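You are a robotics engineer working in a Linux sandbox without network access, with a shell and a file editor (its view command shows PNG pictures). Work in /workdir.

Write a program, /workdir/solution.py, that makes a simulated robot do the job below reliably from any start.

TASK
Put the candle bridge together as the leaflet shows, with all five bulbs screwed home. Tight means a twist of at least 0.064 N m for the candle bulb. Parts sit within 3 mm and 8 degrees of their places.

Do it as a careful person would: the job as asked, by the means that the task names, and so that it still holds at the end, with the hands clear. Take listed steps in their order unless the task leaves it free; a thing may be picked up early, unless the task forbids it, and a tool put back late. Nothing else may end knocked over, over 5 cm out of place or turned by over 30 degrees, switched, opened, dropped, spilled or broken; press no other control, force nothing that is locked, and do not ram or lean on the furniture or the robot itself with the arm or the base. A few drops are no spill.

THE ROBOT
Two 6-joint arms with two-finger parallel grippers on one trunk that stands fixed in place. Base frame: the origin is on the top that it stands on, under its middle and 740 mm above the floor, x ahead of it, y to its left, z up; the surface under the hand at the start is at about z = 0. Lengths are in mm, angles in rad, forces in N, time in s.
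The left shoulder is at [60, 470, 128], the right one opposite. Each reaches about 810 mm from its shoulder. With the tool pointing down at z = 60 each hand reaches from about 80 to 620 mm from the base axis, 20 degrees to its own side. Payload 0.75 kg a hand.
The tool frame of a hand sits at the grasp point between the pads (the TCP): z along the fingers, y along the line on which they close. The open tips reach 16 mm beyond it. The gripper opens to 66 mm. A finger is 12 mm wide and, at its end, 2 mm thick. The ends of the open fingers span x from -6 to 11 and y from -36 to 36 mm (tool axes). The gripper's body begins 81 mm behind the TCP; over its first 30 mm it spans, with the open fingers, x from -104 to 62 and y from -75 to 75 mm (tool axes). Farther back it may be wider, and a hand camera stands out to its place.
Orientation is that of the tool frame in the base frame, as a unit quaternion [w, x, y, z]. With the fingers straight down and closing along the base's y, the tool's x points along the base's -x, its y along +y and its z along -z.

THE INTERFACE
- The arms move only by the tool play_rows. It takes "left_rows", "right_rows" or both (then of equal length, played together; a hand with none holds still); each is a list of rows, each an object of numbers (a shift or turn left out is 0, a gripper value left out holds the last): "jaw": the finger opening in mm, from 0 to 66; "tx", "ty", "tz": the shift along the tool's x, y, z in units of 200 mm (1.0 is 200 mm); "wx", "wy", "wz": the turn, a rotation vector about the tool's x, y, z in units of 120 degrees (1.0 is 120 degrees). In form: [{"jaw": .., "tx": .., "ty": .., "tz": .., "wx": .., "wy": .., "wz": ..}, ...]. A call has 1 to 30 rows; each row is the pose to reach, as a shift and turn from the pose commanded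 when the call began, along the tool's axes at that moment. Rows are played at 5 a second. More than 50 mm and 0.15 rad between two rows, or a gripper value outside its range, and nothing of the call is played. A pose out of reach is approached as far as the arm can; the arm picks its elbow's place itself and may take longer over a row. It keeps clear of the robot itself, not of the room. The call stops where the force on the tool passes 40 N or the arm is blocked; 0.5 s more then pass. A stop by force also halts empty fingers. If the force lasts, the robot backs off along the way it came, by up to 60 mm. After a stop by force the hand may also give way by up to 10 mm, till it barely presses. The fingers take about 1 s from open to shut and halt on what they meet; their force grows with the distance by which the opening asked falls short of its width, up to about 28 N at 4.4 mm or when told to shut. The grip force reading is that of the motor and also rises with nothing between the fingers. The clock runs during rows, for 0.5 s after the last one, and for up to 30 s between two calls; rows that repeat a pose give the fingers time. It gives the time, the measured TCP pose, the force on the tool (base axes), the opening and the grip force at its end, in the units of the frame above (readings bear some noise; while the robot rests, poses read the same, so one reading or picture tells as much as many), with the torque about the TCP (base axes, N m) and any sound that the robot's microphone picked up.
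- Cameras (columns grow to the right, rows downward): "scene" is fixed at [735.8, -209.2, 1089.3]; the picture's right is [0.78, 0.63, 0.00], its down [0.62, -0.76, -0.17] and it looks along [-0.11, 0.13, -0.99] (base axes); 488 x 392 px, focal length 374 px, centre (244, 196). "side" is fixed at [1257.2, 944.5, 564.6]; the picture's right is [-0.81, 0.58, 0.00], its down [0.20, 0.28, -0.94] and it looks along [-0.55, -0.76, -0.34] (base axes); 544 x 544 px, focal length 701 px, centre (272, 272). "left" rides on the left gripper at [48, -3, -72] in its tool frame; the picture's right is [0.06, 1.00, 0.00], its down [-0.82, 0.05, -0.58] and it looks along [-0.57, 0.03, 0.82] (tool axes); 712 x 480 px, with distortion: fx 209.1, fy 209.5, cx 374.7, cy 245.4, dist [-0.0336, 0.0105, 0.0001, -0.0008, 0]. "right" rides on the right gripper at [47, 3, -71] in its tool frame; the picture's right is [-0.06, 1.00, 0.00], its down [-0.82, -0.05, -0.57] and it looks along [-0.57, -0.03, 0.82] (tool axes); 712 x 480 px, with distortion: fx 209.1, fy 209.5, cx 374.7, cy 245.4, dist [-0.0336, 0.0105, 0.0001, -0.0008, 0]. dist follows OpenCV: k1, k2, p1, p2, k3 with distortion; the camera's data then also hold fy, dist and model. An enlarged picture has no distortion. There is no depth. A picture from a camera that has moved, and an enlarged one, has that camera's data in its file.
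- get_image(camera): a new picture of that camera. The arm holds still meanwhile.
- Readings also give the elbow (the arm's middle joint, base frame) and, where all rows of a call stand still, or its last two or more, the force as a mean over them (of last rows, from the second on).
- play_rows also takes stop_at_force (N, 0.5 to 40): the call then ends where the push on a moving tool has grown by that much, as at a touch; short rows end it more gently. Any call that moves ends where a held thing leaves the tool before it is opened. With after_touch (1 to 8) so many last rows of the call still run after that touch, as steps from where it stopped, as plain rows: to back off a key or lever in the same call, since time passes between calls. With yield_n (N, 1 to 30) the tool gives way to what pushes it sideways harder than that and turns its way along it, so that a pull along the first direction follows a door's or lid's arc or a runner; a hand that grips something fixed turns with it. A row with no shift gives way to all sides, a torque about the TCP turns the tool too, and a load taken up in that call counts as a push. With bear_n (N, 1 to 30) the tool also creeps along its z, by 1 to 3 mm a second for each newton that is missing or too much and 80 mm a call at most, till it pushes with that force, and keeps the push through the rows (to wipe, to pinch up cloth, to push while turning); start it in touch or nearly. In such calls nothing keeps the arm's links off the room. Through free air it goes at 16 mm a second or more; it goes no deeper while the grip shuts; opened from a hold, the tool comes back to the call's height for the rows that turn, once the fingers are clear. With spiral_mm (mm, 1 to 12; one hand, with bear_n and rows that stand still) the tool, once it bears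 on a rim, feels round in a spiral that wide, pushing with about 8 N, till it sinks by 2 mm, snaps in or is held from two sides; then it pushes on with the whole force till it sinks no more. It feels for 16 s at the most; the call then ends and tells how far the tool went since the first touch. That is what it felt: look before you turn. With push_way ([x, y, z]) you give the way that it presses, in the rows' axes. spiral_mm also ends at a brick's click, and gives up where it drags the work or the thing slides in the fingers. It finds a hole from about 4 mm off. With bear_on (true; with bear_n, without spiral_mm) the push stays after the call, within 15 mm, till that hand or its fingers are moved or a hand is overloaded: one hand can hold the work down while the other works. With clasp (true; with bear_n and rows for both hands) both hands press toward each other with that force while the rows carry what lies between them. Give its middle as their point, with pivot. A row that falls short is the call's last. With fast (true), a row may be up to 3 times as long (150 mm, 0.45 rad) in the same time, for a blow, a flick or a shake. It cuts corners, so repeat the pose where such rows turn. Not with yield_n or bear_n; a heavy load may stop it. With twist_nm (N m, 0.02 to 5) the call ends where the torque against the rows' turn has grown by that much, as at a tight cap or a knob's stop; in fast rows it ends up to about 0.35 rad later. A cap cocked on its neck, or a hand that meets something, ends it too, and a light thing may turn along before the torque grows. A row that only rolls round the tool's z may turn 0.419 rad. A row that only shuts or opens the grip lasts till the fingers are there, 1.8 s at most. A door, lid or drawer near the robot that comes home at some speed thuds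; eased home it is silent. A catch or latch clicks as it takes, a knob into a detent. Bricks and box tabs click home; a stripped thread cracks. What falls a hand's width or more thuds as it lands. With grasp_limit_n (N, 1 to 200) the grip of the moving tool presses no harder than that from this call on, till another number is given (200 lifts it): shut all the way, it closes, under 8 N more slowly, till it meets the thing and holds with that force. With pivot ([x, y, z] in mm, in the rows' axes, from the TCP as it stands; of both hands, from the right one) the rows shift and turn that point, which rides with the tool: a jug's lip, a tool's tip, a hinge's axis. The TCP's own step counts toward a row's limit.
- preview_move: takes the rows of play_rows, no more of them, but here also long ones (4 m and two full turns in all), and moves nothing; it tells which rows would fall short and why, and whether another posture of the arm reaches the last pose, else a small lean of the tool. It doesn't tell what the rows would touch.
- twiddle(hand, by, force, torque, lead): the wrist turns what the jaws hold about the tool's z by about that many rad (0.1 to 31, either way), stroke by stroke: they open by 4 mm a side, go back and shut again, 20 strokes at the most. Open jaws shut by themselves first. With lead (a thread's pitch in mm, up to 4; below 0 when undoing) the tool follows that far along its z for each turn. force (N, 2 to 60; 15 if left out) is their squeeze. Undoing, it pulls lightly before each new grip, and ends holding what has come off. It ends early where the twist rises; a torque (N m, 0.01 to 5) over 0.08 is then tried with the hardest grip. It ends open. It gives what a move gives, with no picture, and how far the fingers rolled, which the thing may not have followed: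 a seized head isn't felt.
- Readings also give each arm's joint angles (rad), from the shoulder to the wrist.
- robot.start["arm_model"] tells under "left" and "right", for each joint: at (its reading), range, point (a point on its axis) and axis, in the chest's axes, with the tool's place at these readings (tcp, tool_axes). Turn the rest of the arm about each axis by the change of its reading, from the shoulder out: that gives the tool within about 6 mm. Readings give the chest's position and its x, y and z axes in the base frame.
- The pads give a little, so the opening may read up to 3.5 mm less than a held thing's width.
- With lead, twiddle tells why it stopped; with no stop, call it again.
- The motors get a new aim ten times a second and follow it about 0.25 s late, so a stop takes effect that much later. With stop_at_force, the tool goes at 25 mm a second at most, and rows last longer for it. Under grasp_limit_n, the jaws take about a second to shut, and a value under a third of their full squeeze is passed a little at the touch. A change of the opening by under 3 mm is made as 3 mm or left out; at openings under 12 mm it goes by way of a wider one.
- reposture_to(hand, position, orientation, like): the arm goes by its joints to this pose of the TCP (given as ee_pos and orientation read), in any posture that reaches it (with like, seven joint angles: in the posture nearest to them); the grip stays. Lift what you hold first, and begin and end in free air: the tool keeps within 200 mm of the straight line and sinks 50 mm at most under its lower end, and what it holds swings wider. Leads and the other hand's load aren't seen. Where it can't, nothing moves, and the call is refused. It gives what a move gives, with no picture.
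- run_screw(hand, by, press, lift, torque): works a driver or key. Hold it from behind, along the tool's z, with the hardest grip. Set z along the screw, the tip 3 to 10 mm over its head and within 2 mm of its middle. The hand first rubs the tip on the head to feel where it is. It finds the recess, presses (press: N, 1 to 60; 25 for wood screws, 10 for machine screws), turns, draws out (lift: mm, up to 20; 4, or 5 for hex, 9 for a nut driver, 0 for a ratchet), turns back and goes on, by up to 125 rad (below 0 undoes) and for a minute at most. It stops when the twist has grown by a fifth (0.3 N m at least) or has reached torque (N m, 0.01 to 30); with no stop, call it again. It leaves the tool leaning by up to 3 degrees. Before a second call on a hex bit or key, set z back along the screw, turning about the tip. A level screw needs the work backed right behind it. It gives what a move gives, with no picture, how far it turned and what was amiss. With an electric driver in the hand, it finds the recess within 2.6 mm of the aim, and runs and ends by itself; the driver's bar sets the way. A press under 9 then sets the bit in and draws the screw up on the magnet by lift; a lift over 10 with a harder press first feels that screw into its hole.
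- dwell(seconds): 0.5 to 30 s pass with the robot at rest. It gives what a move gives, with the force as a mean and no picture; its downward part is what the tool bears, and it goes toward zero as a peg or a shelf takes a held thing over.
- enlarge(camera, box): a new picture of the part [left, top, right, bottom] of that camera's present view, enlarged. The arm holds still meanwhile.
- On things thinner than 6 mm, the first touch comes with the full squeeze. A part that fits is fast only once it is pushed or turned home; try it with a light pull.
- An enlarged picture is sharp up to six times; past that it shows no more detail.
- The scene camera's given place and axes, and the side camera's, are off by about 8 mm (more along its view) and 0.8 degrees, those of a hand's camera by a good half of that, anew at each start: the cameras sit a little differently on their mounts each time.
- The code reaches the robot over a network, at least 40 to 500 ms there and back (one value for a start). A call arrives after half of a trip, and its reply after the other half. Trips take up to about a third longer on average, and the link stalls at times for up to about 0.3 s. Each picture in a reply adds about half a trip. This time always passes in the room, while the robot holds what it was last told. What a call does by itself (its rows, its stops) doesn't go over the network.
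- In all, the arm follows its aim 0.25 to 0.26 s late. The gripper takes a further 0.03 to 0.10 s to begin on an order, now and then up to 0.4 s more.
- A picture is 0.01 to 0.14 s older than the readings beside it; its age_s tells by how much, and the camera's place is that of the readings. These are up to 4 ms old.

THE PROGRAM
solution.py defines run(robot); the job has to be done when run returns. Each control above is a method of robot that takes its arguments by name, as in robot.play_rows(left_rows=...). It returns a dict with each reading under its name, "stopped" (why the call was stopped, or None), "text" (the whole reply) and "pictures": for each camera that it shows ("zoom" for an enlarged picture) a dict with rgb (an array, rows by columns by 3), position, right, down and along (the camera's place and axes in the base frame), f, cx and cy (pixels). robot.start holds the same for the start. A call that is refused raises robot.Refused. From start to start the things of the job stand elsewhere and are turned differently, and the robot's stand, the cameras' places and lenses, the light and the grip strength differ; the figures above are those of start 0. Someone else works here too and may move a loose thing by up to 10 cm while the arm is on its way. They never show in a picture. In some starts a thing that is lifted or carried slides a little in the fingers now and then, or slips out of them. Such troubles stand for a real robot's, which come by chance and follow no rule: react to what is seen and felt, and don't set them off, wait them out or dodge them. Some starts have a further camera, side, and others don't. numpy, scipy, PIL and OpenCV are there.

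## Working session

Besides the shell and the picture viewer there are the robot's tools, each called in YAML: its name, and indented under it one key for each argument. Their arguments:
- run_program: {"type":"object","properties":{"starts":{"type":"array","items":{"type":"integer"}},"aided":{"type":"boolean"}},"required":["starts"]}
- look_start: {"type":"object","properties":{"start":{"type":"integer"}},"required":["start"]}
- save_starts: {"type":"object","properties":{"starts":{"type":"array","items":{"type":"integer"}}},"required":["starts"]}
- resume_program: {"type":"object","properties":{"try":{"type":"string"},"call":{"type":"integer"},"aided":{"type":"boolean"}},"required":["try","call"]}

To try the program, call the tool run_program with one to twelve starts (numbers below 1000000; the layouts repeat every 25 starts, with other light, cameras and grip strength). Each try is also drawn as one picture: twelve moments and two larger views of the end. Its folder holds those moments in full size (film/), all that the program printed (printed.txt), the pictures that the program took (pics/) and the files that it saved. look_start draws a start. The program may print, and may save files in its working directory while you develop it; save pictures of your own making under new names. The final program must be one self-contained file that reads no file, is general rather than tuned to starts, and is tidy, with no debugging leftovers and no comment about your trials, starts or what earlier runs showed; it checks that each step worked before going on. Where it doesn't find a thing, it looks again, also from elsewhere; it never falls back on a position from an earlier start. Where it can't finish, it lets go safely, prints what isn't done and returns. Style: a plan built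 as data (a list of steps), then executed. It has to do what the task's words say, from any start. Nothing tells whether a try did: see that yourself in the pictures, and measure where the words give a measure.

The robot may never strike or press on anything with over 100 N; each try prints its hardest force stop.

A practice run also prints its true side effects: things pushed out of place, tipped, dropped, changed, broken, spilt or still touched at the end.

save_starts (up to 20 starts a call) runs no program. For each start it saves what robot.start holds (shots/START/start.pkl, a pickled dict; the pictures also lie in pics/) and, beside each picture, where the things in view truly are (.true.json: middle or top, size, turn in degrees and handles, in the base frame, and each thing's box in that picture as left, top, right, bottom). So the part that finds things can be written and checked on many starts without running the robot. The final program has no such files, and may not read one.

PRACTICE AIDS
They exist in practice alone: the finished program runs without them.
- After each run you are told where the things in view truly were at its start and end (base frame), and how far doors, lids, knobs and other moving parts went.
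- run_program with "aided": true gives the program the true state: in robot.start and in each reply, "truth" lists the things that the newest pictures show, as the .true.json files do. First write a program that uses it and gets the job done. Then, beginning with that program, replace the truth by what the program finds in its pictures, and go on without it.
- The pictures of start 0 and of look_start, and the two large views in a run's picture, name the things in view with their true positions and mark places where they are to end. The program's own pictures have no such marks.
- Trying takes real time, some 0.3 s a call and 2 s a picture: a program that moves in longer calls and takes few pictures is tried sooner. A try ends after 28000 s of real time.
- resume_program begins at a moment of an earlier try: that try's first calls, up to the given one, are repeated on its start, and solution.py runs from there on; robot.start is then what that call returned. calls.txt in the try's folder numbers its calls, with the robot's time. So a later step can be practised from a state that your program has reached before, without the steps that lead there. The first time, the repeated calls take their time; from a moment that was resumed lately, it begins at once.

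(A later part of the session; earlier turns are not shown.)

```bash
cd /workdir; cat src/c_vision.py; cat dev/g2.py | head -60; cat dev/xbase.py | head -40; cat dev/lib.py | head -40
```

```text
# ---------------------------------------------------------------- pictures and edge fitting

def ramp(x, low, high):
    return np.clip((x - low) / (high - low), 0, 1)


def paint_likeness(rgb):
    """For white-balanced colours: how well each one suits each paint, from 0 to 1."""
    r, g, b = (rgb[..., k] + 6 for k in range(3))
    light, warm, yellow = (r + g + b) / 3, g / r, b / g
    red = ramp(warm, 0.72, 0.45) * ramp(yellow, 0.55, 0.8)
    return np.stack([
        red,
        ramp(b / r, 0.62, 0.4) * ramp(yellow, 0.9, 0.65) * ramp(warm, 0.25, 0.4),
        ramp(g / np.maximum(r, b), 1.1, 1.35),
        ramp(b / r, 0.65, 0.8) * ramp(warm, 1.25, 1.1) * ramp(light, 40, 80),
        ramp(yellow, 0.92, 0.78) * ramp(warm, 0.6, 0.72) * ramp(light, 40, 70),
        ramp(b / r, 0.9, 0.78) * ramp(warm, 0.45, 0.55),
        ramp(light, 70, 35),
        np.full(r.shape, 0.7, np.float32)], -1)


def directed_edges(rgb):
    """Edge strength from 0 to 1 for eight directions of the normal."""
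    tone = np.sqrt(rgb + 8)
    gx, gy = (cv2.Sobel(tone, -1, *d, scale=1 / 8) for d in ((1, 0), (0, 1)))
    xx, xy, yy = (gx * gx).sum(-1), (gx * gy).sum(-1), (gy * gy).sum(-1)
    total = xx + yy + 1e-6
    around = cv2.blur(np.sqrt(total), (7, 7))
    ridge = np.maximum(np.sqrt(total) - 0.6 * around, 0)
    strength = ridge / (ridge + 0.3 + 0.5 * around)
    edges = np.empty((8,) + total.shape, np.float32)
    for k in range(8):
        c, s = float(np.cos(k * np.pi / 8)), float(np.sin(k * np.pi / 8))
        edges[k] = strength * np.square(np.square((c * c * xx + 2 * c * s * xy + s * s * yy) / total))
    return edges


def direction_bins(normal):
    return np.round(np.arctan2(normal[..., 1], normal[..., 0]) * 8 / np.pi).astype(int) % 8


class View:
    """A picture without distortion, with the pose of its camera (x right, y down, z along)."""

    def __init__(self, pixels, f, middle, T, balance=(1, 1, 1)):
        self.pixels, self.f, self.middle, self.T = pixels, f, np.asarray(middle, float), T
        self.height, self.width = pixels.shape[:2]
        self.balance, self.blurs, self.maps = np.float32(balance), {}, {}

    @property
    def rgb(self):
        clipped = ramp(self.pixels.min(-1, keepdims=True).astype(np.float32), 235, 255)
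        return self.pixels * (self.balance + (1 - self.balance) * clipped)

    def part(self, low, high, shrink=1.0):
        """The part of the view between two corners, shrunk."""
        size = np.array([self.width, self.height])
        low = np.clip(low, 0, size - 16 * shrink).astype(int)
        high = np.clip(high, low + 16 * shrink, size).astype(int)
        pixels = self.pixels[low[1]:high[1], low[0]:high[0]]
        if shrink > 1:
            pixels = cv2.resize(pixels, None, fx=1 / shrink, fy=1 / shrink, interpolation=cv2.INTER_AREA)
        return View(pixels, self.f / shrink, (self.middle - low + 0.5) / shrink - 0.5, self.T, self.balance)

    def around(self, X, radius, finest=0.0):
        """The part of the view that shows a ball about a point, with pixels no finer than so many mm."""
        scale = self.f / max(apply(inverse(self.T), X)[2], 30)
        uv, reach = self.project(X), radius * scale * 1.15 + 8
        return self.part(uv - reach, uv + reach, max(1.0, scale * finest))

    def shrunk(self, shrink):
        return self.part(np.zeros(2), np.array([self.width, self.height]), shrink)

    @property
    def eye(self):
        return self.T[:3, 3]

    def project(self, X):
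        local = apply(inverse(self.T), X)
        return local[..., :2] / np.maximum(local[..., 2:], 1e-3) * self.f + self.middle

    def rays(self, uv):
        xy = (np.asarray(uv, float) - self.middle) / self.f
        return np.concatenate([xy, np.ones(xy.shape[:-1] + (1,))], -1) @ self.T[:3, :3].T

    def on_level(self, uv, z):
        rays = self.rays(uv)
        return self.eye + rays * ((z - self.eye[2]) / rays[..., 2:])

    def contains(self, uv, margin=3):
        return (uv >= margin).all(-1) & (uv[..., 0] < self.width - margin) & (uv[..., 1] < self.height - margin)

    def slopes(self, X):
        """How the picture of each point moves as the point does: N x 2 x 3."""
        local = apply(inverse(self.T), X)
        J = np.zeros((len(X), 2, 3))
        J[:, 0, 0] = J[:, 1, 1] = 1
        J[:, :, 2] = -local[:, :2] / local[:, 2:]
        return J * (self.f / local[:, 2])[:, None, None] @ self.T[:3, :3].T

    def blurred(self, sigma):
        if sigma not in self.blurs:
            self.blurs[sigma] = cv2.GaussianBlur(self.rgb, (0, 0), sigma)
        return self.blurs[sigma]

    def edge_maps(self, shrink):
        """Edge strength in eight directions, and paint likeness, on a picture shrunk by a whole number."""
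        if shrink not in self.maps:
            h, w = self.height // shrink, self.width // shrink
            small = cv2.resize(self.rgb[:h * shrink, :w * shrink], (w, h), interpolation=cv2.INTER_AREA)
            small = cv2.GaussianBlur(small, (0, 0), 0.6)
            self.maps[shrink] = directed_edges(small), paint_likeness(small)
        return self.maps[shrink]


def camera_pose(picture):
    u, _, vt = np.linalg.svd(np.c_[picture['right'], picture['down'], picture['along']])
    return pose(u @ vt, picture['position'])


def view_of(picture, T=None, balance=(1, 1, 1)):
    middle = np.array([picture['cx'], picture['cy']]) - 0.5
    return View(picture['rgb'], picture['f'], middle, camera_pose(picture) if T is None else T, balance)


def grey_balance(view, screens=()):
    """Factors that make the table top, the commonest greyish thing in the workplace, plain grey."""
    X = np.mgrid[200:660:5, -550:550:5, 0:1].reshape(3, -1).T + 0.5
    uv = view.project(X[~hidden(screens, view.eye, X)])
    u, v = uv[view.contains(uv)].astype(int).T
    rgb = view.pixels[v, u] + 1.0
    light = rgb.mean(1)
    tint = rgb / light[:, None]
    centre = np.ones(3)
    for reach in (0.2, 0.1, 0.05):
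        near = (np.abs(tint - centre).max(1) < reach) & (light > 60) & (rgb.max(1) < 250)
        if near.sum() > 50:
            centre = np.median(tint[near], axis=0)
    return np.float32(1 / centre)


class Outline:
    """The edges of some solids that a view shows, as points with normals in the picture."""

    def __init__(self, view, solids, screens=(), spacing=6.0):
        rows = [np.zeros((0, 12))]
        for k, (shape, T) in enumerate(solids):
            eye = apply(inverse(T), view.eye)
            distance = max(dist(eye, shape.centre) - shape.radius / 2, 60)
            uv = view.project(apply(T, shape.centre))
            if distance > 2 * shape.radius and not view.contains(uv, -3 * view.f * shape.radius / distance):
                continue
            edge = shape.outline(eye, spacing * distance / view.f)
            number = 27 * k + isinstance(shape, Block) * (edge[:, 6:9] + 1) @ (9, 3, 1)
            edge = np.c_[apply(T, edge[:, :3]), edge[:, 3:], number, np.full(len(edge), shape.SLACK)]
            edge[:, 3:6], edge[:, 6:9] = edge[:, 3:6] @ T[:3, :3].T, edge[:, 6:9] @ T[:3, :3].T
            edge = edge[view.contains(view.project(edge[:, :3]), 5)]
            others = [s for j, s in enumerate(solids) if j != k]
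            rows.append(edge[~hidden(others + list(screens), view.eye, edge[:, :3])])
        rows = np.vstack(rows)
        self.view, self.X, self.paint, self.number, self.slack = view, rows[:, :3], rows[:, 9].astype(int), *rows[:, 10:].T
        self.uv, self.slopes = view.project(self.X), view.slopes(self.X)
        along = unit(np.einsum('nij,nj->ni', self.slopes, rows[:, 3:6]))
        normal = np.c_[-along[:, 1], along[:, 0]]
        outward = np.einsum('ni,nij,nj->n', normal, self.slopes, rows[:, 6:9])
        self.normal = normal * np.where(outward < 0, -1, 1)[:, None]

    def motion(self, about):
        """How each point moves in the picture with a twist of the solids about a point: N x 2 x 6."""
        return np.concatenate([self.slopes, np.cross((self.X - about)[:, None], self.slopes)], 2)

    def leeway(self):
        """How far each point moves across its edge in the picture as each edge takes up its slack: N x edges."""
        pixels = self.slack * self.view.f / np.linalg.norm(self.X - self.view.eye, axis=1)
        return pixels[:, None] * (self.number[:, None] == np.unique(self.number))

    def scores(self, shifts, shrink):
        """How well the outline lies on edges, for each of some guesses (guesses x N x 2 shifts in pixels)."""
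        edges, paints = self.view.edge_maps(shrink)
        h, w = edges.shape[1:]
        uv = (self.uv + shifts + 0.5) / shrink
        bins = direction_bins(self.normal)
        inner = uv - 1.5 * self.normal
        u, v = np.clip(uv[..., 0], 0, w - 1).astype(int), np.clip(uv[..., 1], 0, h - 1).astype(int)
        iu, iv = np.clip(inner[..., 0], 0, w - 1).astype(int), np.clip(inner[..., 1], 0, h - 1).astype(int)
        return (edges[bins, v, u] * (0.25 + 0.75 * paints[iv, iu, self.paint])).mean(-1)

    def edges_near(self, reach, blur):
        """Edge candidates along each normal: their offsets in pixels and their worth (0 where there is none)."""
        side = int(np.ceil(2 * blur))
        steps = np.arange(-reach - side, reach + side + 1, dtype=np.float32)
        along = np.c_[-self.normal[:, 1], self.normal[:, 0]]
        strip = 0
        for slide in (-1.5, 0, 1.5):
            at = (self.uv + slide * along)[:, None] + steps[:, None] * self.normal[:, None]
            strip = strip + cv2.remap(self.view.blurred(blur), at.astype(np.float32), None, cv2.INTER_LINEAR,
                                      borderMode=cv2.BORDER_REPLICATE) / 3
        n = 2 * reach + 1
        slope = np.linalg.norm(strip[:, 2:] - strip[:, :-2], axis=-1) / 2
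        before, here, after = (slope[:, side - 1 + k:side - 1 + k + n] for k in (-1, 0, 1))
        offsets = steps[side:side + n] + np.clip((after - before) / (2 * (2 * here - before - after) + 1e-6), -0.5, 0.5)
        inner, outer = strip[:, :n], strip[:, 2 * side:]
        contrast = np.linalg.norm(np.sqrt(inner + 8) - np.sqrt(outer + 8), axis=-1)
        likeness = paint_likeness(inner)[np.arange(len(strip)), :, self.paint]
        worth = contrast ** 2 / (contrast ** 2 + 0.6) * (0.25 + 0.75 * likeness)
        worth *= np.sqrt(here / (here.max(1, keepdims=True) + 1e-6))
        return offsets, worth * ((here >= before) & (here > after))


class Fit:
    """A twist (about a point) that lays solids onto their edges, with its covariance.

    Of count edge points in sight, a share was found; least is that share for the worst-supported direction."""

    def __init__(self, twist, about, cov, count=0, found=0.0, least=0.0):
        self.twist, self.about, self.cov, self.count, self.found, self.least = twist, about, cov, count, found, least

    def moved(self, T):
        return nudged(T, self.twist, self.about)


def spread_of(shift, angle):
    """Twist directions scaled by their uncertainty, as columns; each argument is one number or three."""
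    scale = np.r_[np.broadcast_to(shift, 3), np.broadcast_to(angle, 3)]
    return np.diag(scale)[:, scale > 0]


def search_edges(outline, about, spread, finest=1):
    """The best twist within the spread, by a coarse-to-fine random search."""
    rng = np.random.default_rng(0)
    motion = outline.motion(about) @ spread
    n = spread.shape[1]
    flat = motion.reshape(-1, n)
    sizes, axes = np.linalg.eigh(flat.T @ flat / len(motion))
    sizes = np.sqrt(np.maximum(sizes, 1e-9))
    motion = (motion @ axes).astype(np.float32)
    size = np.sqrt(np.prod(np.ptp(outline.uv, axis=0) + 1))
    shrink = int(np.clip(min(sizes.max() / 2, size / 14), finest, 8))
    guesses = rng.normal(size=(900, n)) * np.minimum(1, sizes / shrink) * 1.2
    guesses[0] = 0
    while True:
        for scatter in (1.0, 0.5):
            score = outline.scores(np.einsum('nik,gk->gni', motion, guesses.astype(np.float32)), shrink)
            order = np.argsort(-score * np.exp(-0.012 * (guesses ** 2).sum(1)))[:24]
            best, guesses = guesses[order], np.repeat(guesses[order], 12, 0)
            guesses += rng.normal(size=guesses.shape) * np.minimum(0.6, scatter * shrink / sizes)
            guesses[::12] = best
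        if shrink <= finest:
            return spread @ axes @ best[0]
        shrink = max(finest, shrink // 2)


def fit_edges(view, solids, about, spread, screens=(), search=True, blur=1.0, coarse=2):
    """Fit solids, as one rigid body, to a view; spread holds the uncertain twists as columns."""
    twist, n = np.zeros(6), spread.shape[1]
    nothing = Fit(twist, about, spread @ spread.T)
    if search:
        outline = Outline(view, solids, screens, 10.0)
        if len(outline.X) < 8:
            return nothing
        twist = search_edges(outline, about, spread, coarse)
    z = np.linalg.lstsq(spread, twist, rcond=None)[0]
    for reach, widths in ((7, (3.0, 2.0, 1.5)), (4, (1.4, 1.0, 0.8, 0.8))):
        outline = Outline(view, [(shape, nudged(T, spread @ z, about)) for shape, T in solids], screens, 7.0)
        if len(outline.X) < 8:
            return nothing
        rigid = np.einsum('ni,nik->nk', outline.normal, outline.motion(about + (spread @ z)[:3])) @ spread
        J, (offsets, worth) = np.c_[rigid, outline.leeway()], outline.edges_near(reach, blur)
        step = np.zeros(J.shape[1])
        for width in np.array(widths) * max(1.0, blur):
            share = worth * np.exp(-0.5 * ((offsets - (J @ step)[:, None]) / width) ** 2)
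            total = share.sum(1)
            aim = (share * offsets).sum(1) / (total + 1e-9)
            found = total / (total + 0.12)
            information = J.T @ (J * found[:, None]) / width ** 2 + np.eye(len(step))
            step = np.linalg.solve(information, J.T @ (found * aim) / width ** 2 - np.r_[z, 0 * step[n:]])
        z = z + step[:n]
    least = np.linalg.eigvals(np.linalg.solve(rigid.T @ rigid / width ** 2 + np.eye(n), information[:n, :n])).real.min()
    return Fit(spread @ z, about, spread @ np.linalg.inv(information)[:n, :n] @ spread.T, len(found), found.mean(), least)
from lib import *
import re,glob
class Replay:
    def __init__(s,P,n): s.P,s.n=P,n
    def get_image(s,camera): s.n+=1;return {'pictures':{'scene':loadpic(s.P[s.n-1])}}
    def enlarge(s,camera,box): s.n+=1;return {'pictures':{'zoom':loadpic(s.P[s.n-1])}}
if __name__=='__main__':
  ims=[]
  for d in sorted(glob.glob('../runs/%s_start*'%sys.argv[1])):
    run=d.split('/')[-1];P=picmap(run);ns=[int(l.split()[0]) for l in open(d+'/calls.txt') if 'get_image' in l];T=None
    for n in ns:
        view=scene_mosaic(Replay(P,n),T);fx=find_fixtures(view,T is None);T=view.T;w=World(fx)
        ev=Evidence(view.around(fx['bridge'][:3,3],260,0.8),w.terrain,w.solids('bridge','rack','stand'),w.screens())
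        o=[]
        for k in SEATS:
            for s in SEATS[k]:
                p=ev.best_near(Part(k,s.pose(w,9.7 if k=='bulb' else s.at_rest)));sc,most=ev.rate(p);o.append('%5.2f'%(sc/(most+3)))
            o.append('|')
        print(run[4:],n,' '.join(o),flush=True)
import pickle, time
np.set_printoptions(precision=2,suppress=True,linewidth=170)
LOG=[]
def keep(tag,view,arm=None,**kw):
    LOG.append(dict(tag=tag,pic=dict(rgb=np.clip(view.rgb,0,255).astype(np.uint8),f=view.f,cx=view.middle[0]+.5,cy=view.middle[1]+.5),T=view.T.copy(),tool=None if arm is None else arm.tool,opening=None if arm is None else arm.opening,side=None if arm is None else arm.side,**kw))
def save(): pickle.dump(LOG,open('log.pkl','wb'))
def rough_fingers(T,w):
    return [(Hull([(x,s*(w/2+y),z) for x,y,z in [(-8,-1,17),(13,-1,17),(-8,4,17),(13,4,17),(-25,-1,-75),(25,-1,-75),(-25,55,-70),(25,55,-70),(-20,60,-45),(22,60,-45)]]),T) for s in(-1,1)]
def radial(a,p,tilt=0,roll=0,daz=0):
    return pose(tool_axes(np.arctan2(p[1]-a.shoulder[1],p[0]-a.shoulder[0])+daz*DEG,tilt*DEG,roll*DEG),p)
def jgo(a,T):
    q=a.joints_for(T)
    if not within_limits(q): print('LIMIT',q);return False
    a.follow(q[None]);return True
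def sight(a,B,zoom=2,at=None,extra=(),verbose=True):
    v=a.look(zoom,at);T0=v.T.copy()
    f=fit_edges([v],B,v.eye.copy(),a.camera_spread()*1.2,rough_fingers(a.tool,a.opening)+list(extra))
    v.T=inverse(f.moved(pose()))@v.T
    f=fit_edges([v],B,v.eye.copy(),spread_of(4,.02),rough_fingers(v.T@inverse(a.mount),a.opening)+list(extra),search=False)
    v.T=inverse(f.moved(pose()))@v.T;d=twist_between(T0,v.T)
    if f.found>.5: a.learn(v.T,f.cov)
    if verbose: print('sight',a.side,'%.2f'%f.found,f.count,d[:3],d[3:]/DEG)
    return v
def xcal(a,Tb):
    B=placed(BRIDGE,Tb);s=a.outward
    for (x,y,z),tilt,roll,daz in (((-20,150,230),10,0,0),((0,110,230),25,70,0),((-10,60,240),35,170*s*0+150,0),((10,180,200),20,-80,-50*s),((-40,120,220),35,-20,45*s),((0,100,220),15,-150,0),((-20,200,170),45,0,-20*s)):
        if jgo(a,radial(a,apply(Tb,(x,y*s,z)),tilt,roll,daz)):
            keep('cal',sight(a,B,1.6),a)
    print((a.amiss*AMISS*([1000]*6+[1]*3+[1000]*3+[1]*3+[1000]*2)).round(1));print((np.sqrt(np.diag(a.doubt))*AMISS*([1000]*6+[1]*3+[1000]*3+[1]*3+[1000]*2)).round(1))
def truth_bridge(robot):
    t=[t for t in robot.start['truth'] if t['name']=='candle bridge'][0]
    return pose(rot_z((t['yaw']-90)*DEG),(t['centre'][0],t['centre'][1],0))
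def fixed_look(robot,cam,T,at,zoom):
    p=robot.start['pictures'][cam];size=np.array(p['rgb'].shape[1::-1],float);l=apply(inverse(T),at);c=np.array([p['cx'],p['cy']])+p['f']*l[:2]/l[2]
    c=np.clip(c-size/zoom/2,0,size-size/zoom)
    return View(robot.enlarge(camera=cam,box=[int(round(x)) for x in (*c,*(c+size/zoom))])['pictures']['zoom'],T)
rough_fingers=fingers
def fitpart(v,kind,T,spread,screens,search=True):
    sh=SHAPES[kind];f=fit_edges([v],[(sh,T)],apply(T,sh.centre),spread,screens,search=search,blur=1.3);return f.moved(T),f
def grasp_pose(Tp,h,R,zp=11): return pose(R,apply(Tp,(0,0,h))-R@[4.5,0,zp])
import glob,os,pickle,json,sys,time
os.environ['OPENBLAS_NUM_THREADS']='1'
exec(compile(''.join(open(f).read() for f in sorted(glob.glob('/workdir/src/*.py'))),'/workdir/dev/all_src.py','exec'))
open('/workdir/dev/all_src.py','w').write(''.join(open(f).read() for f in sorted(glob.glob('/workdir/src/*.py'))))
np.set_printoptions(precision=2,suppress=True,linewidth=170)
from PIL import Image
def loadpic(f):
    j=json.load(open(f[:-4]+'.json'));j['rgb']=np.array(Image.open(f).convert('RGB'));return j
def draw(view,groups,scale=1,screens=(),text='',spacing=5):
    im=cv2.resize(np.clip(view.rgb,0,255).astype(np.uint8),None,fx=scale,fy=scale,interpolation=cv2.INTER_CUBIC if scale>=1 else cv2.INTER_AREA)
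    for solids,col in groups:
        o=Outline(view,solids,screens,spacing/scale)
        for u in o.uv: cv2.circle(im,tuple(np.round(((u+.5)*scale-.5)*16).astype(int)),14,col,-1,cv2.LINE_AA,4)
    cv2.putText(im,text,(4,14),0,.5,(0,0,0),3);cv2.putText(im,text,(4,14),0,.5,(0,255,255),1)
    return im
def sheet(ims,cols,out='/workdir/m.png'):
    H=max(i.shape[0] for i in ims);W=max(i.shape[1] for i in ims);m=np.zeros((H*((len(ims)+cols-1)//cols),W*cols,3),np.uint8)
    for k,i in enumerate(ims): m[k//cols*H:k//cols*H+i.shape[0],k%cols*W:k%cols*W+i.shape[1]]=i
    Image.fromarray(m).save(out)
def readpose(r,h):
    q=r[h+'_orientation'];return pose(Rotation.from_quat([q[1],q[2],q[3],q[0]]).as_matrix(),r[h+'_ee_pos'])

def picmap(run):
    calls=[int(l.split()[0]) for l in open('/workdir/runs/%s/calls.txt'%run) if l.strip() and l.split()[-1] in('enlarge','get_image')]
    files=sorted((f for f in glob.glob('/workdir/runs/%s/pics/*.png'%run) if not os.path.basename(f).startswith('000_')),key=lambda f:int(os.path.basename(f).split('_')[0]))
    return dict(zip(calls[-len(files):] if len(calls)>len(files) else calls,files))
```

```bash
cd /workdir; cat src/h_plan.py
```

```text
# ---------------------------------------------------------------- room for the hand

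def hand_points():
    """Points on the hand (tool frame), on which side of the jaw each rides, and how many of them are the fingers'."""
    finger = []
    for z in (16, 11, 5, -3, -13, -25, -38, -50, -63):
        left, right, inner, outer = (np.interp(-z, -FINGER[:, 0], FINGER[:, k]) for k in range(1, 5))
        finger += [(x, outer, z) for x in np.linspace(left, right, 3 if z > 0 else 4)] + [(left, inner, z), (right, inner, z)]
    finger = np.array(finger)
    body = [(x, y, -76) for x in (-19, 0, 19) for y in np.linspace(-75, 75, 11)]
    body += [(x, y, -98) for x in (-19, 19) for y in (-75, 75)] + [(x, y, -97) for x in (-35, 32) for y in (-25, 0, 25)]
    body += [(x, y, z) for x in (42, 62) for y in (-8, 8) for z in (-72, -94)]
    body += [(x, y, z) for x, z in ((-114, -118), (-105, -96), (-84, -105), (-62, -114), (-48, -105)) for y in (-23, 0, 23)]
    body += [(40 * np.cos(a), 40 * np.sin(a), z) for a in np.arange(8) * np.pi / 4 for z in (-135, -190)]
    sides = np.r_[np.full(len(finger), -1), np.ones(len(finger)), np.zeros(len(body))]
    return np.float32(np.vstack([finger * (1, -1, 1), finger, body])), np.float32(sides), 2 * len(finger)


HAND_POINTS, JAW_SIDES, FINGER_POINTS = hand_points()
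ARM_POINTS = 8
# Room sideways (by its number) and below that fingers, body and arm must have, should have and would like,
# and what each lack costs; last, the room on a journey.
ROOM_SIZES = (0, 2, 4, 8, 14, 42, 60)
ROOM_NEEDS = np.repeat([((0, 0), (1, 1), (2, 2), (4, 18)), ((2, 4), (3, 7), (4, 12), (4, 20)),
                        ((5, 40), (5, 50), (6, 60), (6, 62))],
                       (FINGER_POINTS, len(HAND_POINTS) - FINGER_POINTS, ARM_POINTS), 0).astype(np.int32)
ROOM_COSTS = (np.inf, 1.2, 0.4)
SKINS = {kind: shape.skin(0.7)[:, :3] for kind, shape in SHAPES.items()}
LONGEST = 598.0


class Room:
    """The heights of all that stands on the table, widened by several margins."""

    def __init__(self, world, without=()):
        self.cells, heights, self.snags = world.terrain.cells, world.terrain.heights.copy(), world.snags
        pegs = [apply(T, PEG.skin(0.7)[:, :3]) for shape, T in world.solids('rack') if shape is PEG]
        sheet = np.mgrid[-205:8:0.7, -219:219:0.7, 0:1].reshape(3, -1).T
        sheet[:, 2] = np.interp(sheet[:, 0], (-205, -160, -148, 8), (0, 270, 270, 0))
        X = np.vstack(pegs + [apply(world.fixtures['leaflet'], sheet)]
                      + [apply(part.T, SKINS[part.kind]) for part in world.parts if part not in without])
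        np.maximum.at(heights.ravel(), self.cells(X), np.round(X[:, 2]).astype(np.int16))
        self.maps = np.array([cv2.dilate(heights, cv2.getStructuringElement(
            cv2.MORPH_ELLIPSE if r < 20 else cv2.MORPH_RECT, (2 * r + 1,) * 2)) for r in ROOM_SIZES])

    def spare(self, X, needs):
        return (X[..., 2] - needs[:, 1] - self.maps.take(self.cells(X) + needs[:, 0] * self.maps[0].size)).min(-1)

    @staticmethod
    def points(arm, q, jaw):
        elbow, wrist, tool = chain(q + arm.zeros)
        tool = np.float32(arm.foot @ tool)
        hand = HAND_POINTS @ np.swapaxes(tool[:, :3, :3], 1, 2) + tool[:, None, :3, 3]
        hand += JAW_SIDES[:, None] * (tool[:, :3, 1] * np.float32(jaw / 2).reshape(-1, 1))[:, None]
        links = [elbow * 0.6, elbow * 0.8] + [elbow + (wrist - elbow) * t for t in np.linspace(0, 1, ARM_POINTS - 2)]
        return np.concatenate([hand, np.float32(apply(arm.foot, np.stack(links, 1)))], 1)

    def cost(self, arm, q, jaw):
        """How cramped the arm is at each set of joint angles."""
        X, cost, k = self.points(arm, q, jaw), np.zeros(len(q)), np.arange(len(q))
        for rung in (2, 1, 0):
            k = k[self.spare(X[k], ROOM_NEEDS[:, rung]) < 0]
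            cost[k] = ROOM_COSTS[rung]
        return cost

    def headroom(self, arm, q):
        """The height that the arm and its load have to spare on a journey, at each set of joint angles."""
        spare = self.spare(self.points(arm, q, max(arm.jaw, arm.opening)), ROOM_NEEDS[:, 3])
        if arm.held:
            T = arm.tool_at(q) @ arm.held.grip
            load = arm.held.part.shape.corners @ np.swapaxes(T[:, :3, :3], 1, 2) + T[:, None, :3, 3]
            spare = np.minimum(spare, self.spare(load, ROOM_NEEDS[:1, 3]))
        return spare


def raised(tools, by):
    """Tool poses moved as nearly upwards as they can be with a thing staying between the open fingers."""
    across = tools[..., :3, 1]
    return shifted(tools, by * unit(UP - across * across[..., 2:]))


def column(arm, T):
    """Joint angles on the way up from a tool pose, every 10 mm, drawn in where the arm is too short."""
    rises = np.arange(0.0, 380, 10)[:, None]
    slanting = np.minimum(rises, 0 if arm.held else 30)
    tools = shifted(raised(T, slanting), (rises - slanting) * UP)
    wrists = tools[:, :3, 3] - tools[:, :3, 2] * HAND - arm.foot[:3, 3]
    longest = np.clip(dist(wrists[0]), LONGEST, LONGEST + 3)
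    beyond = np.hypot(*wrists[:, :2].T) - np.sqrt(np.maximum(longest ** 2 - wrists[:, 2] ** 2, 200 ** 2))
    path = arm.joints_for(shifted(tools, -unit(wrists * (1, 1, 0)) * np.maximum(beyond, 0)[:, None]))
    for below, q in zip(path, path[1:]):
        if np.abs(q - below)[3:].max() > 0.3 or q[4] < JOINT_LOW[4] + 0.03:
            q[3:] = below[3:]
        np.clip(q, JOINT_LOW, JOINT_HIGH, out=q)
    return path


def first_clear(room, arm, path):
    return int(np.argmax(np.r_[room.headroom(arm, path[:-1]) >= 0, True]))


def clear_above(room, arm, T, least=0):
    path = column(arm, T)
    return arm.tool_at(path[max(least, first_clear(room, arm, path))])


def route(room, arm, goal):
    """The lowest clear way to a tool pose, as three joint paths: up, across and down."""
    columns = [column(arm, T) for T in (arm.tool, goal)]
    clear = [first_clear(room, arm, path) for path in columns]
    heights = [arm.tool_at(path)[:, 2, 3] for path in columns]
    for level in range(0, 460, 15):
        up, down = (path[:max(k, np.searchsorted(z, level)) + 1] for path, k, z in zip(columns, clear, heights))
        across = np.linspace(up[-1], down[-1], int(np.abs(up[-1] - down[-1]) @ (70, 70, 50, 20, 20, 12)) + 2)
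        if room.headroom(arm, across).min() >= -2:
            return up, across, down[::-1]
    return None


# ---------------------------------------------------------------- choosing grips and carries

PAD = np.array([4.5, 0.7, 11.0])
BEARINGS = np.arange(90) * 4 * DEG
ABOVE, FALL = 14.0, 6.0
JAW_ROOM = (7.0, 3.5)
SQUEEZES, GENTLE_SQUEEZE, SCREW_SQUEEZE = {'tree': 22, 'cup': 16, 'sleeve': 16, 'bulb': 18}, 9, 25
# The camera sees little of a part that points at it, and little of the bridge from under a level hand.
LEAN_RISKS = ((-78, -65, -55, -45, -12, 0, 55, 65, 78, 90, 110), (0.3, 0.1, 0.2, 0.7, 0.7, 0, 0, 0.2, 1.0, 2.0, 0.6))


def grip_pose(height, lean, pad=PAD):
    """A part's pose in the tool when a point of the pads is at a height on its axis and the tool leans from that axis."""
    R = rot_y(np.pi - lean * DEG)
    return inverse(pose(R, height * UP - R @ pad))


class Grips:
    """Ways to hold a part: for each one its pose in the tool, its width between the pads and a risk."""

    def __init__(self, rows):
        self.rows = rows
        self.poses, self.widths, self.risks = (np.array(values) for values in zip(*rows))


def firm_grips(kind, heights):
    leans = [0] + [sign * lean for lean in (12, 24, 35, 45, 55, 65, 78, 90, 110, 130) for sign in (1, -1)]
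    return Grips([(grip_pose(height, lean), 2 * SHAPES[kind].r, risk + np.interp(lean, *LEAN_RISKS))
                  for height, risk in heights for lean in leans])


def slight_grips(kind, heights):
    """Holds with the very fingertips or from end to end, good enough to shift a part along the table."""
    shape = SHAPES[kind]
    rows = [(grip_pose(height, lean, np.array([x, 0.7, 13.5])), 2 * shape.r, 1.0 + 0.3 * (x != 4.5))
            for height in heights for lean in range(-150, 180, 10) for x in (4.5, 4.5 - 3 * np.sign(lean * np.cos(lean * DEG)))]
    for angle, x in itertools.product((90, -90), (4.5, 2.5, 6.5)):
        R = rot_about(0, angle * DEG)
        rows.append((pose(R, (x, 0.7, 11) - R @ shape.centre), shape.top - shape.bottom, 1.2 + 0.3 * (x != 4.5)))
    return Grips(rows)


FIRM = {'tree': firm_grips('tree', ((20, 0), (24.5, 0.1))), 'cup': firm_grips('cup', ((6.5, 0), (9, 0.15))),
        'sleeve': firm_grips('sleeve', ((30, 0.1), (48, 0))), 'bulb': firm_grips('bulb', ((17.5, 0), (23, 0.4)))}
SLIGHT = {'tree': slight_grips('tree', (15, 20, 25)), 'cup': slight_grips('cup', (6, 9)),
          'sleeve': slight_grips('sleeve', (8, 30, 52)), 'bulb': slight_grips('bulb', (14, 20, 27, 32))}


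def strain(arm, tools):
    """Joint angles for tool poses, and how awkward each is; infinite where it is out of reach."""
    q = arm.joints_for(tools)
    length = np.linalg.norm(tools[..., :3, 3] - tools[..., :3, 2] * HAND - arm.foot[:3, 3], axis=-1)
    cost = (np.maximum(length - 560, 0) / 36) ** 2 + 0.5 * (1 + tools[..., 2, 2]) + 0.5 * np.abs(tools[..., 2, 1])
    cost += 0.08 * q[..., 3] ** 2 + 0.02 * q[..., 5] ** 2 + 3 * np.maximum(0.5 - q[..., 4], 0)
    inside = ((q > JOINT_LOW + 0.04) & (q < JOINT_HIGH - 0.06)).all(-1)
    return q, np.where(inside & (length < LONGEST) & (tools[..., 2, 2] < 0.1), cost, np.inf)


def judge(room, arm, tools, widths, lift):
    """The cost of each tool pose for taking or leaving a part of some width, and the jaw opening to use."""
    q, cost = strain(arm, tools)
    k, widths = cost < np.inf, np.broadcast_to(widths, cost.shape)
    above, there = strain(arm, raised(tools[k], lift))
    cost[k] = np.where(np.abs(above - q[k]).max(1, initial=0) < 0.8, np.maximum(cost[k], there), np.inf)
    cramped, jaws = np.full(cost.shape, np.inf), np.zeros(cost.shape)
    for spare, risk in zip(JAW_ROOM, (0.0, 0.5)):
        jaw, tight = np.minimum(widths + 2 * spare, WIDE_OPEN), np.where((cost < np.inf) & (cramped > risk), risk, np.inf)
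        k = tight < np.inf
        tight[k] += room.cost(arm, q[k], jaw[k])
        k = (tight < np.inf) & (np.abs(tools[..., 2, 1]) > 0.1)
        tight[k] = np.maximum(tight[k], room.cost(arm, arm.joints_for(raised(tools[k], 15)), jaw[k]))
        jaws, cramped = np.where(tight < cramped, jaw, jaws), np.minimum(cramped, tight)
    return cost + cramped, jaws


class Holds:
    """For a part's pose, each grip's best tool pose about the part's axis, with its cost and its jaw opening."""

    def __init__(self, room, arm, T, grips, lift):
        tools = (T @ pose(rot_z(BEARINGS)))[None] @ inverse(grips.poses)[:, None]
        cost, jaws = judge(room, arm, tools, grips.widths[:, None], lift)
        for snag in room.snags:
            near = np.linalg.norm(tools[..., :3, 3] - snag[:3, 3], axis=-1) < 15
            cost += near * ((tools[..., :3, :3] * snag[:3, :3]).sum((-2, -1)) > 1 + 2 * np.cos(25 * DEG))
        beside = sum(np.minimum(np.roll(cost, by, 1), 4) for by in (-2, -1, 1, 2)) / 4
        cost = 0.85 * cost + 0.15 * beside
        best = np.arange(len(tools)), cost.argmin(1)
        self.cost, self.tools, self.jaws = cost[best], tools[best], jaws[best]


def pick_poses(part):
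    """A sleeve is the same from either end."""
    T = axis_pose(part.T[:3, 3], part.axis, UP if abs(part.axis[2]) < 0.99 else (1, 0, 0))
    if part.kind == 'sleeve' and part.axis[2] < 0.8:
        return [T, T @ pose(rot_y(np.pi), (0, 0, part.shape.top))]
    return [T]


def table_spots(world, room, kind, lying):
    """Clear patches of the table before the bridge and beside the boards."""
    shape, B = SHAPES[kind], world.fixtures['bridge']
    places = [np.array([x, y, 0.0]) for x, y in itertools.product(B[0, 3] + np.array([-115, 115]), (-90, -30, 30, 90))]
    places += [np.array([x, y, 0.0]) for x, y in itertools.product((330, 460), (-560, -490, -340, 340, 490, 560))]
    places = [p for p in places if room.maps[6 if lying else 5].take(room.cells(p)) == 0
              and p[0] < world.fixtures['edge'][0, 3] - 80]
    if not lying:
        return [Spot(kind, None, p - shape.bottom * UP, risk=0.3) for p in places if kind in ('cup', 'sleeve')]
    axes = directions(np.pi / 2, np.arange(8) * np.pi / 4)
    return [Spot(kind, None, p + shape.r * UP - axis * shape.centre[2], axis=axis, risk=3.0)
            for side in (-1, 1) for p in sorted(places, key=lambda p: dist(p, (400, side * 400, 0)))[:1] for axis in axes]


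class Carry:
    """An arm takes a part at a tool pose to a spot, on its way to a seat if any; grip is its pose in the tool."""

    def __init__(self, cost, arm, part, T, tool, jaw, width, spot):
        self.cost, self.arm, self.part, self.tool, self.jaw, self.width, self.spot = cost, arm, part, tool, jaw, width, spot
        self.grip = self.steady_grip = inverse(tool) @ T
        self.seat, self.failures = None, 0
        self.squeeze = GENTLE_SQUEEZE if width > 40 else SQUEEZES[part.kind]


class Planner:
    """Finds the first carry on the cheapest way of some parts of one kind to a seat, or else to the table."""

    CARRY = 2.0

    def __init__(self, world, arms, kind, seat=None, without=()):
        self.world, self.arms, self.kind, self.without = world, arms, kind, without
        self.room, self.known = Room(world, without), {}
        self.upright = [spot for spot in SOCKET_SPOTS + SEATS['bulb'] if spot.kind == kind and world.is_free(spot)]
        self.upright += table_spots(world, self.room, kind, False)
        self.lying = table_spots(world, self.room, kind, True)
        self.goals = [seat] if seat else [spot for spot in self.upright + self.lying if not spot.fixture]

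    def holds(self, arm, spot, grips, fall=0.0):
        depth = spot.let_go - (0 if spot.fixture else fall)
        return Holds(self.room, arm, spot.pose(self.world, depth), grips, spot.let_go + ABOVE)

    def costs(self, spot):
        """The cost of each arm and firm grip at a spot; a cup that is seen edge-on is hard to aim at its post."""
        if spot not in self.known:
            grips = FIRM[self.kind]
            edge_on = (self.kind == 'cup' and spot.fixture == 'bridge') & (grips.poses[:, 2, 2] > -np.cos(50 * DEG))
            self.known[spot] = np.array([self.holds(arm, spot, grips).cost + 6 * edge_on for arm in self.arms])
        return self.known[spot]

    def stages(self):
        """Ever more spots, each with the cost of getting on from it to a goal, and the cost that is good enough."""
        for stations, good_enough in (([], 6.5), (self.upright, 13.0), (self.upright + self.lying, 16.0)):
            spots = self.goals + [spot for spot in stations if spot not in self.goals]
            there = np.array([self.costs(spot) for spot in spots])
            left = np.array([spot.risk * (not spot.fixture) if spot in self.goals else np.inf for spot in spots])
            for _ in range(3):
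                onward = there + FIRM[self.kind].risks + self.CARRY + (there + left[:, None, None]).min(0)
                left = np.minimum(left, onward.min((1, 2)) + [spot.risk for spot in spots])
            yield spots, left, good_enough

    def first_carry(self, parts):
        rooms = {part: Room(self.world, [part, *self.without]) for part in parts}
        places = [(part, T, a, arm) for part in parts for T in pick_poses(part) for a, arm in enumerate(self.arms)]
        grips, choices = FIRM[self.kind], []
        picks = [Holds(rooms[part], arm, T, grips, 25.0) for part, T, _, arm in places]

        def choose(place, holds, grips, onward, spots):
            part, T, _, arm = place
            total = onward + holds.cost + grips.risks + self.CARRY
            s, g = np.unravel_index(total.argmin(), total.shape)
            if total[s, g] < np.inf:
                choices.append(Carry(total[s, g], arm, part, T, holds.tools[g], holds.jaws[g], grips.widths[g], spots[s]))

        def best():
            return min(choices, key=lambda carry: carry.cost + carry.part.failures, default=None)

        for spots, left, good_enough in self.stages():
            there = np.array([self.costs(spot) for spot in spots]) + left[:, None, None]
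            for place, holds in zip(places, picks):
                choose(place, holds, grips, there[:, place[2]], spots)
            if choices and best().cost < good_enough:
                return best()
        flat = [k for k, spot in enumerate(spots) if not spot.fixture and left[k] < np.inf]
        for place in places if flat else ():
            part, T, _, arm = place
            cost = Holds(rooms[part], arm, T, SLIGHT[self.kind], 12.0).cost + SLIGHT[self.kind].risks
            if cost.min() < np.inf:
                grips = Grips([SLIGHT[self.kind].rows[g] for g in np.argsort(cost)[:8]])
                onward = np.array([self.holds(arm, spots[k], grips).cost + left[k] for k in flat])
                choose(place, Holds(rooms[part], arm, T, grips, 12.0), grips, onward, [spots[k] for k in flat])
        return best()

    def leave(self, carry):
        """The spot, the tool pose there and the jaw opening that suit the grip that a part is truly held in."""
        grips = Grips([(carry.grip, carry.width, 0.0)])
        if carry.spot and self.world.is_free(carry.spot):
            holds = self.holds(carry.arm, carry.spot, grips, FALL)
            if holds.cost[0] < np.inf:
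                return carry.spot, holds.tools[0], holds.jaws[0]
        spots, left, _ = list(self.stages())[-1]
        holds = [self.holds(carry.arm, spot, grips, FALL) for spot in spots]
        total = np.minimum(left, 50) + [hold.cost[0] for hold in holds]
        k = total.argmin()
        return (spots[k], holds[k].tools[0], holds[k].jaws[0]) if total[k] < np.inf else None


def carried_along(tool, old, new):
    """A tool pose moved with a part, without following the part's turn about its own axis."""
    return nudged(tool, np.r_[new[:3, 3] - old[:3, 3], turn_onto(old[:3, 2], new[:3, 2])], old[:3, 3])


def viewpoint(room, arm, at, solids, aside=0.0, distance=210.0):
    """A clear tool pose from which the camera sees a point between the fingers, from a bearing beside the arm's own."""
    bearing = np.arctan2(*(at - arm.shoulder)[1::-1])
    swing, tilt, roll = np.mgrid[-60:61:30, 0:61:15, -150:151:50].reshape(3, -1) * DEG
    R = tool_axes(bearing + swing, tilt, roll)
    sight = R @ unit((-0.35, 0, 1))
    tools = pose(R, at - distance * sight - R @ arm.mount[:3, 3])
    q, cost = strain(arm, tools)
    cost += 3 * np.linalg.norm(sight - directions(152 * DEG, bearing + aside), axis=1) + 0.1 * np.abs(q - arm.q).sum(1)
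    cost[room.headroom(arm, q) < 0] = np.inf
    order = [k for k in np.argsort(cost)[:30] if cost[k] < np.inf]
    return next((tools[k] for k in order if not hidden(solids, at - distance * sight[k], at[None])[0]), None)


SCREW_GRIPS = np.array([grip_pose(18, 0, np.array([3, 0.7, 11]))] + [grip_pose(18.5, lean) for lean in (15, 25, 35, 45, 55, 65)])
SCREW_JAW = 32.0


def longest_stroke(room, arms, T):
    """The arm, the grip and the bearings of the longest clockwise turn that a hand can give a bulb."""
    strokes = []
    for arm, (g, grip) in itertools.product(arms, enumerate(SCREW_GRIPS)):
        tools = T @ pose(rot_z(-BEARINGS)) @ inverse(grip)
        q, cost = strain(arm, tools)
        cost[cost < np.inf] += room.cost(arm, q[cost < np.inf], SCREW_JAW) * 3
        linked = (np.maximum(cost, np.roll(cost, -1)) < 3) & (np.abs(q - np.roll(q, -1, 0)).max(1) < 0.2)
        for first in np.nonzero(linked & ~np.roll(linked, 1))[0]:
            arc = np.argmin(np.roll(linked, -first)) * BEARINGS[1]
            strokes.append((arc * (1.5 if g == 0 else 1 - 0.03 * g), arm, grip, -BEARINGS[first], arc))
    return max(strokes, key=lambda stroke: stroke[0])[1:] if strokes else None
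```

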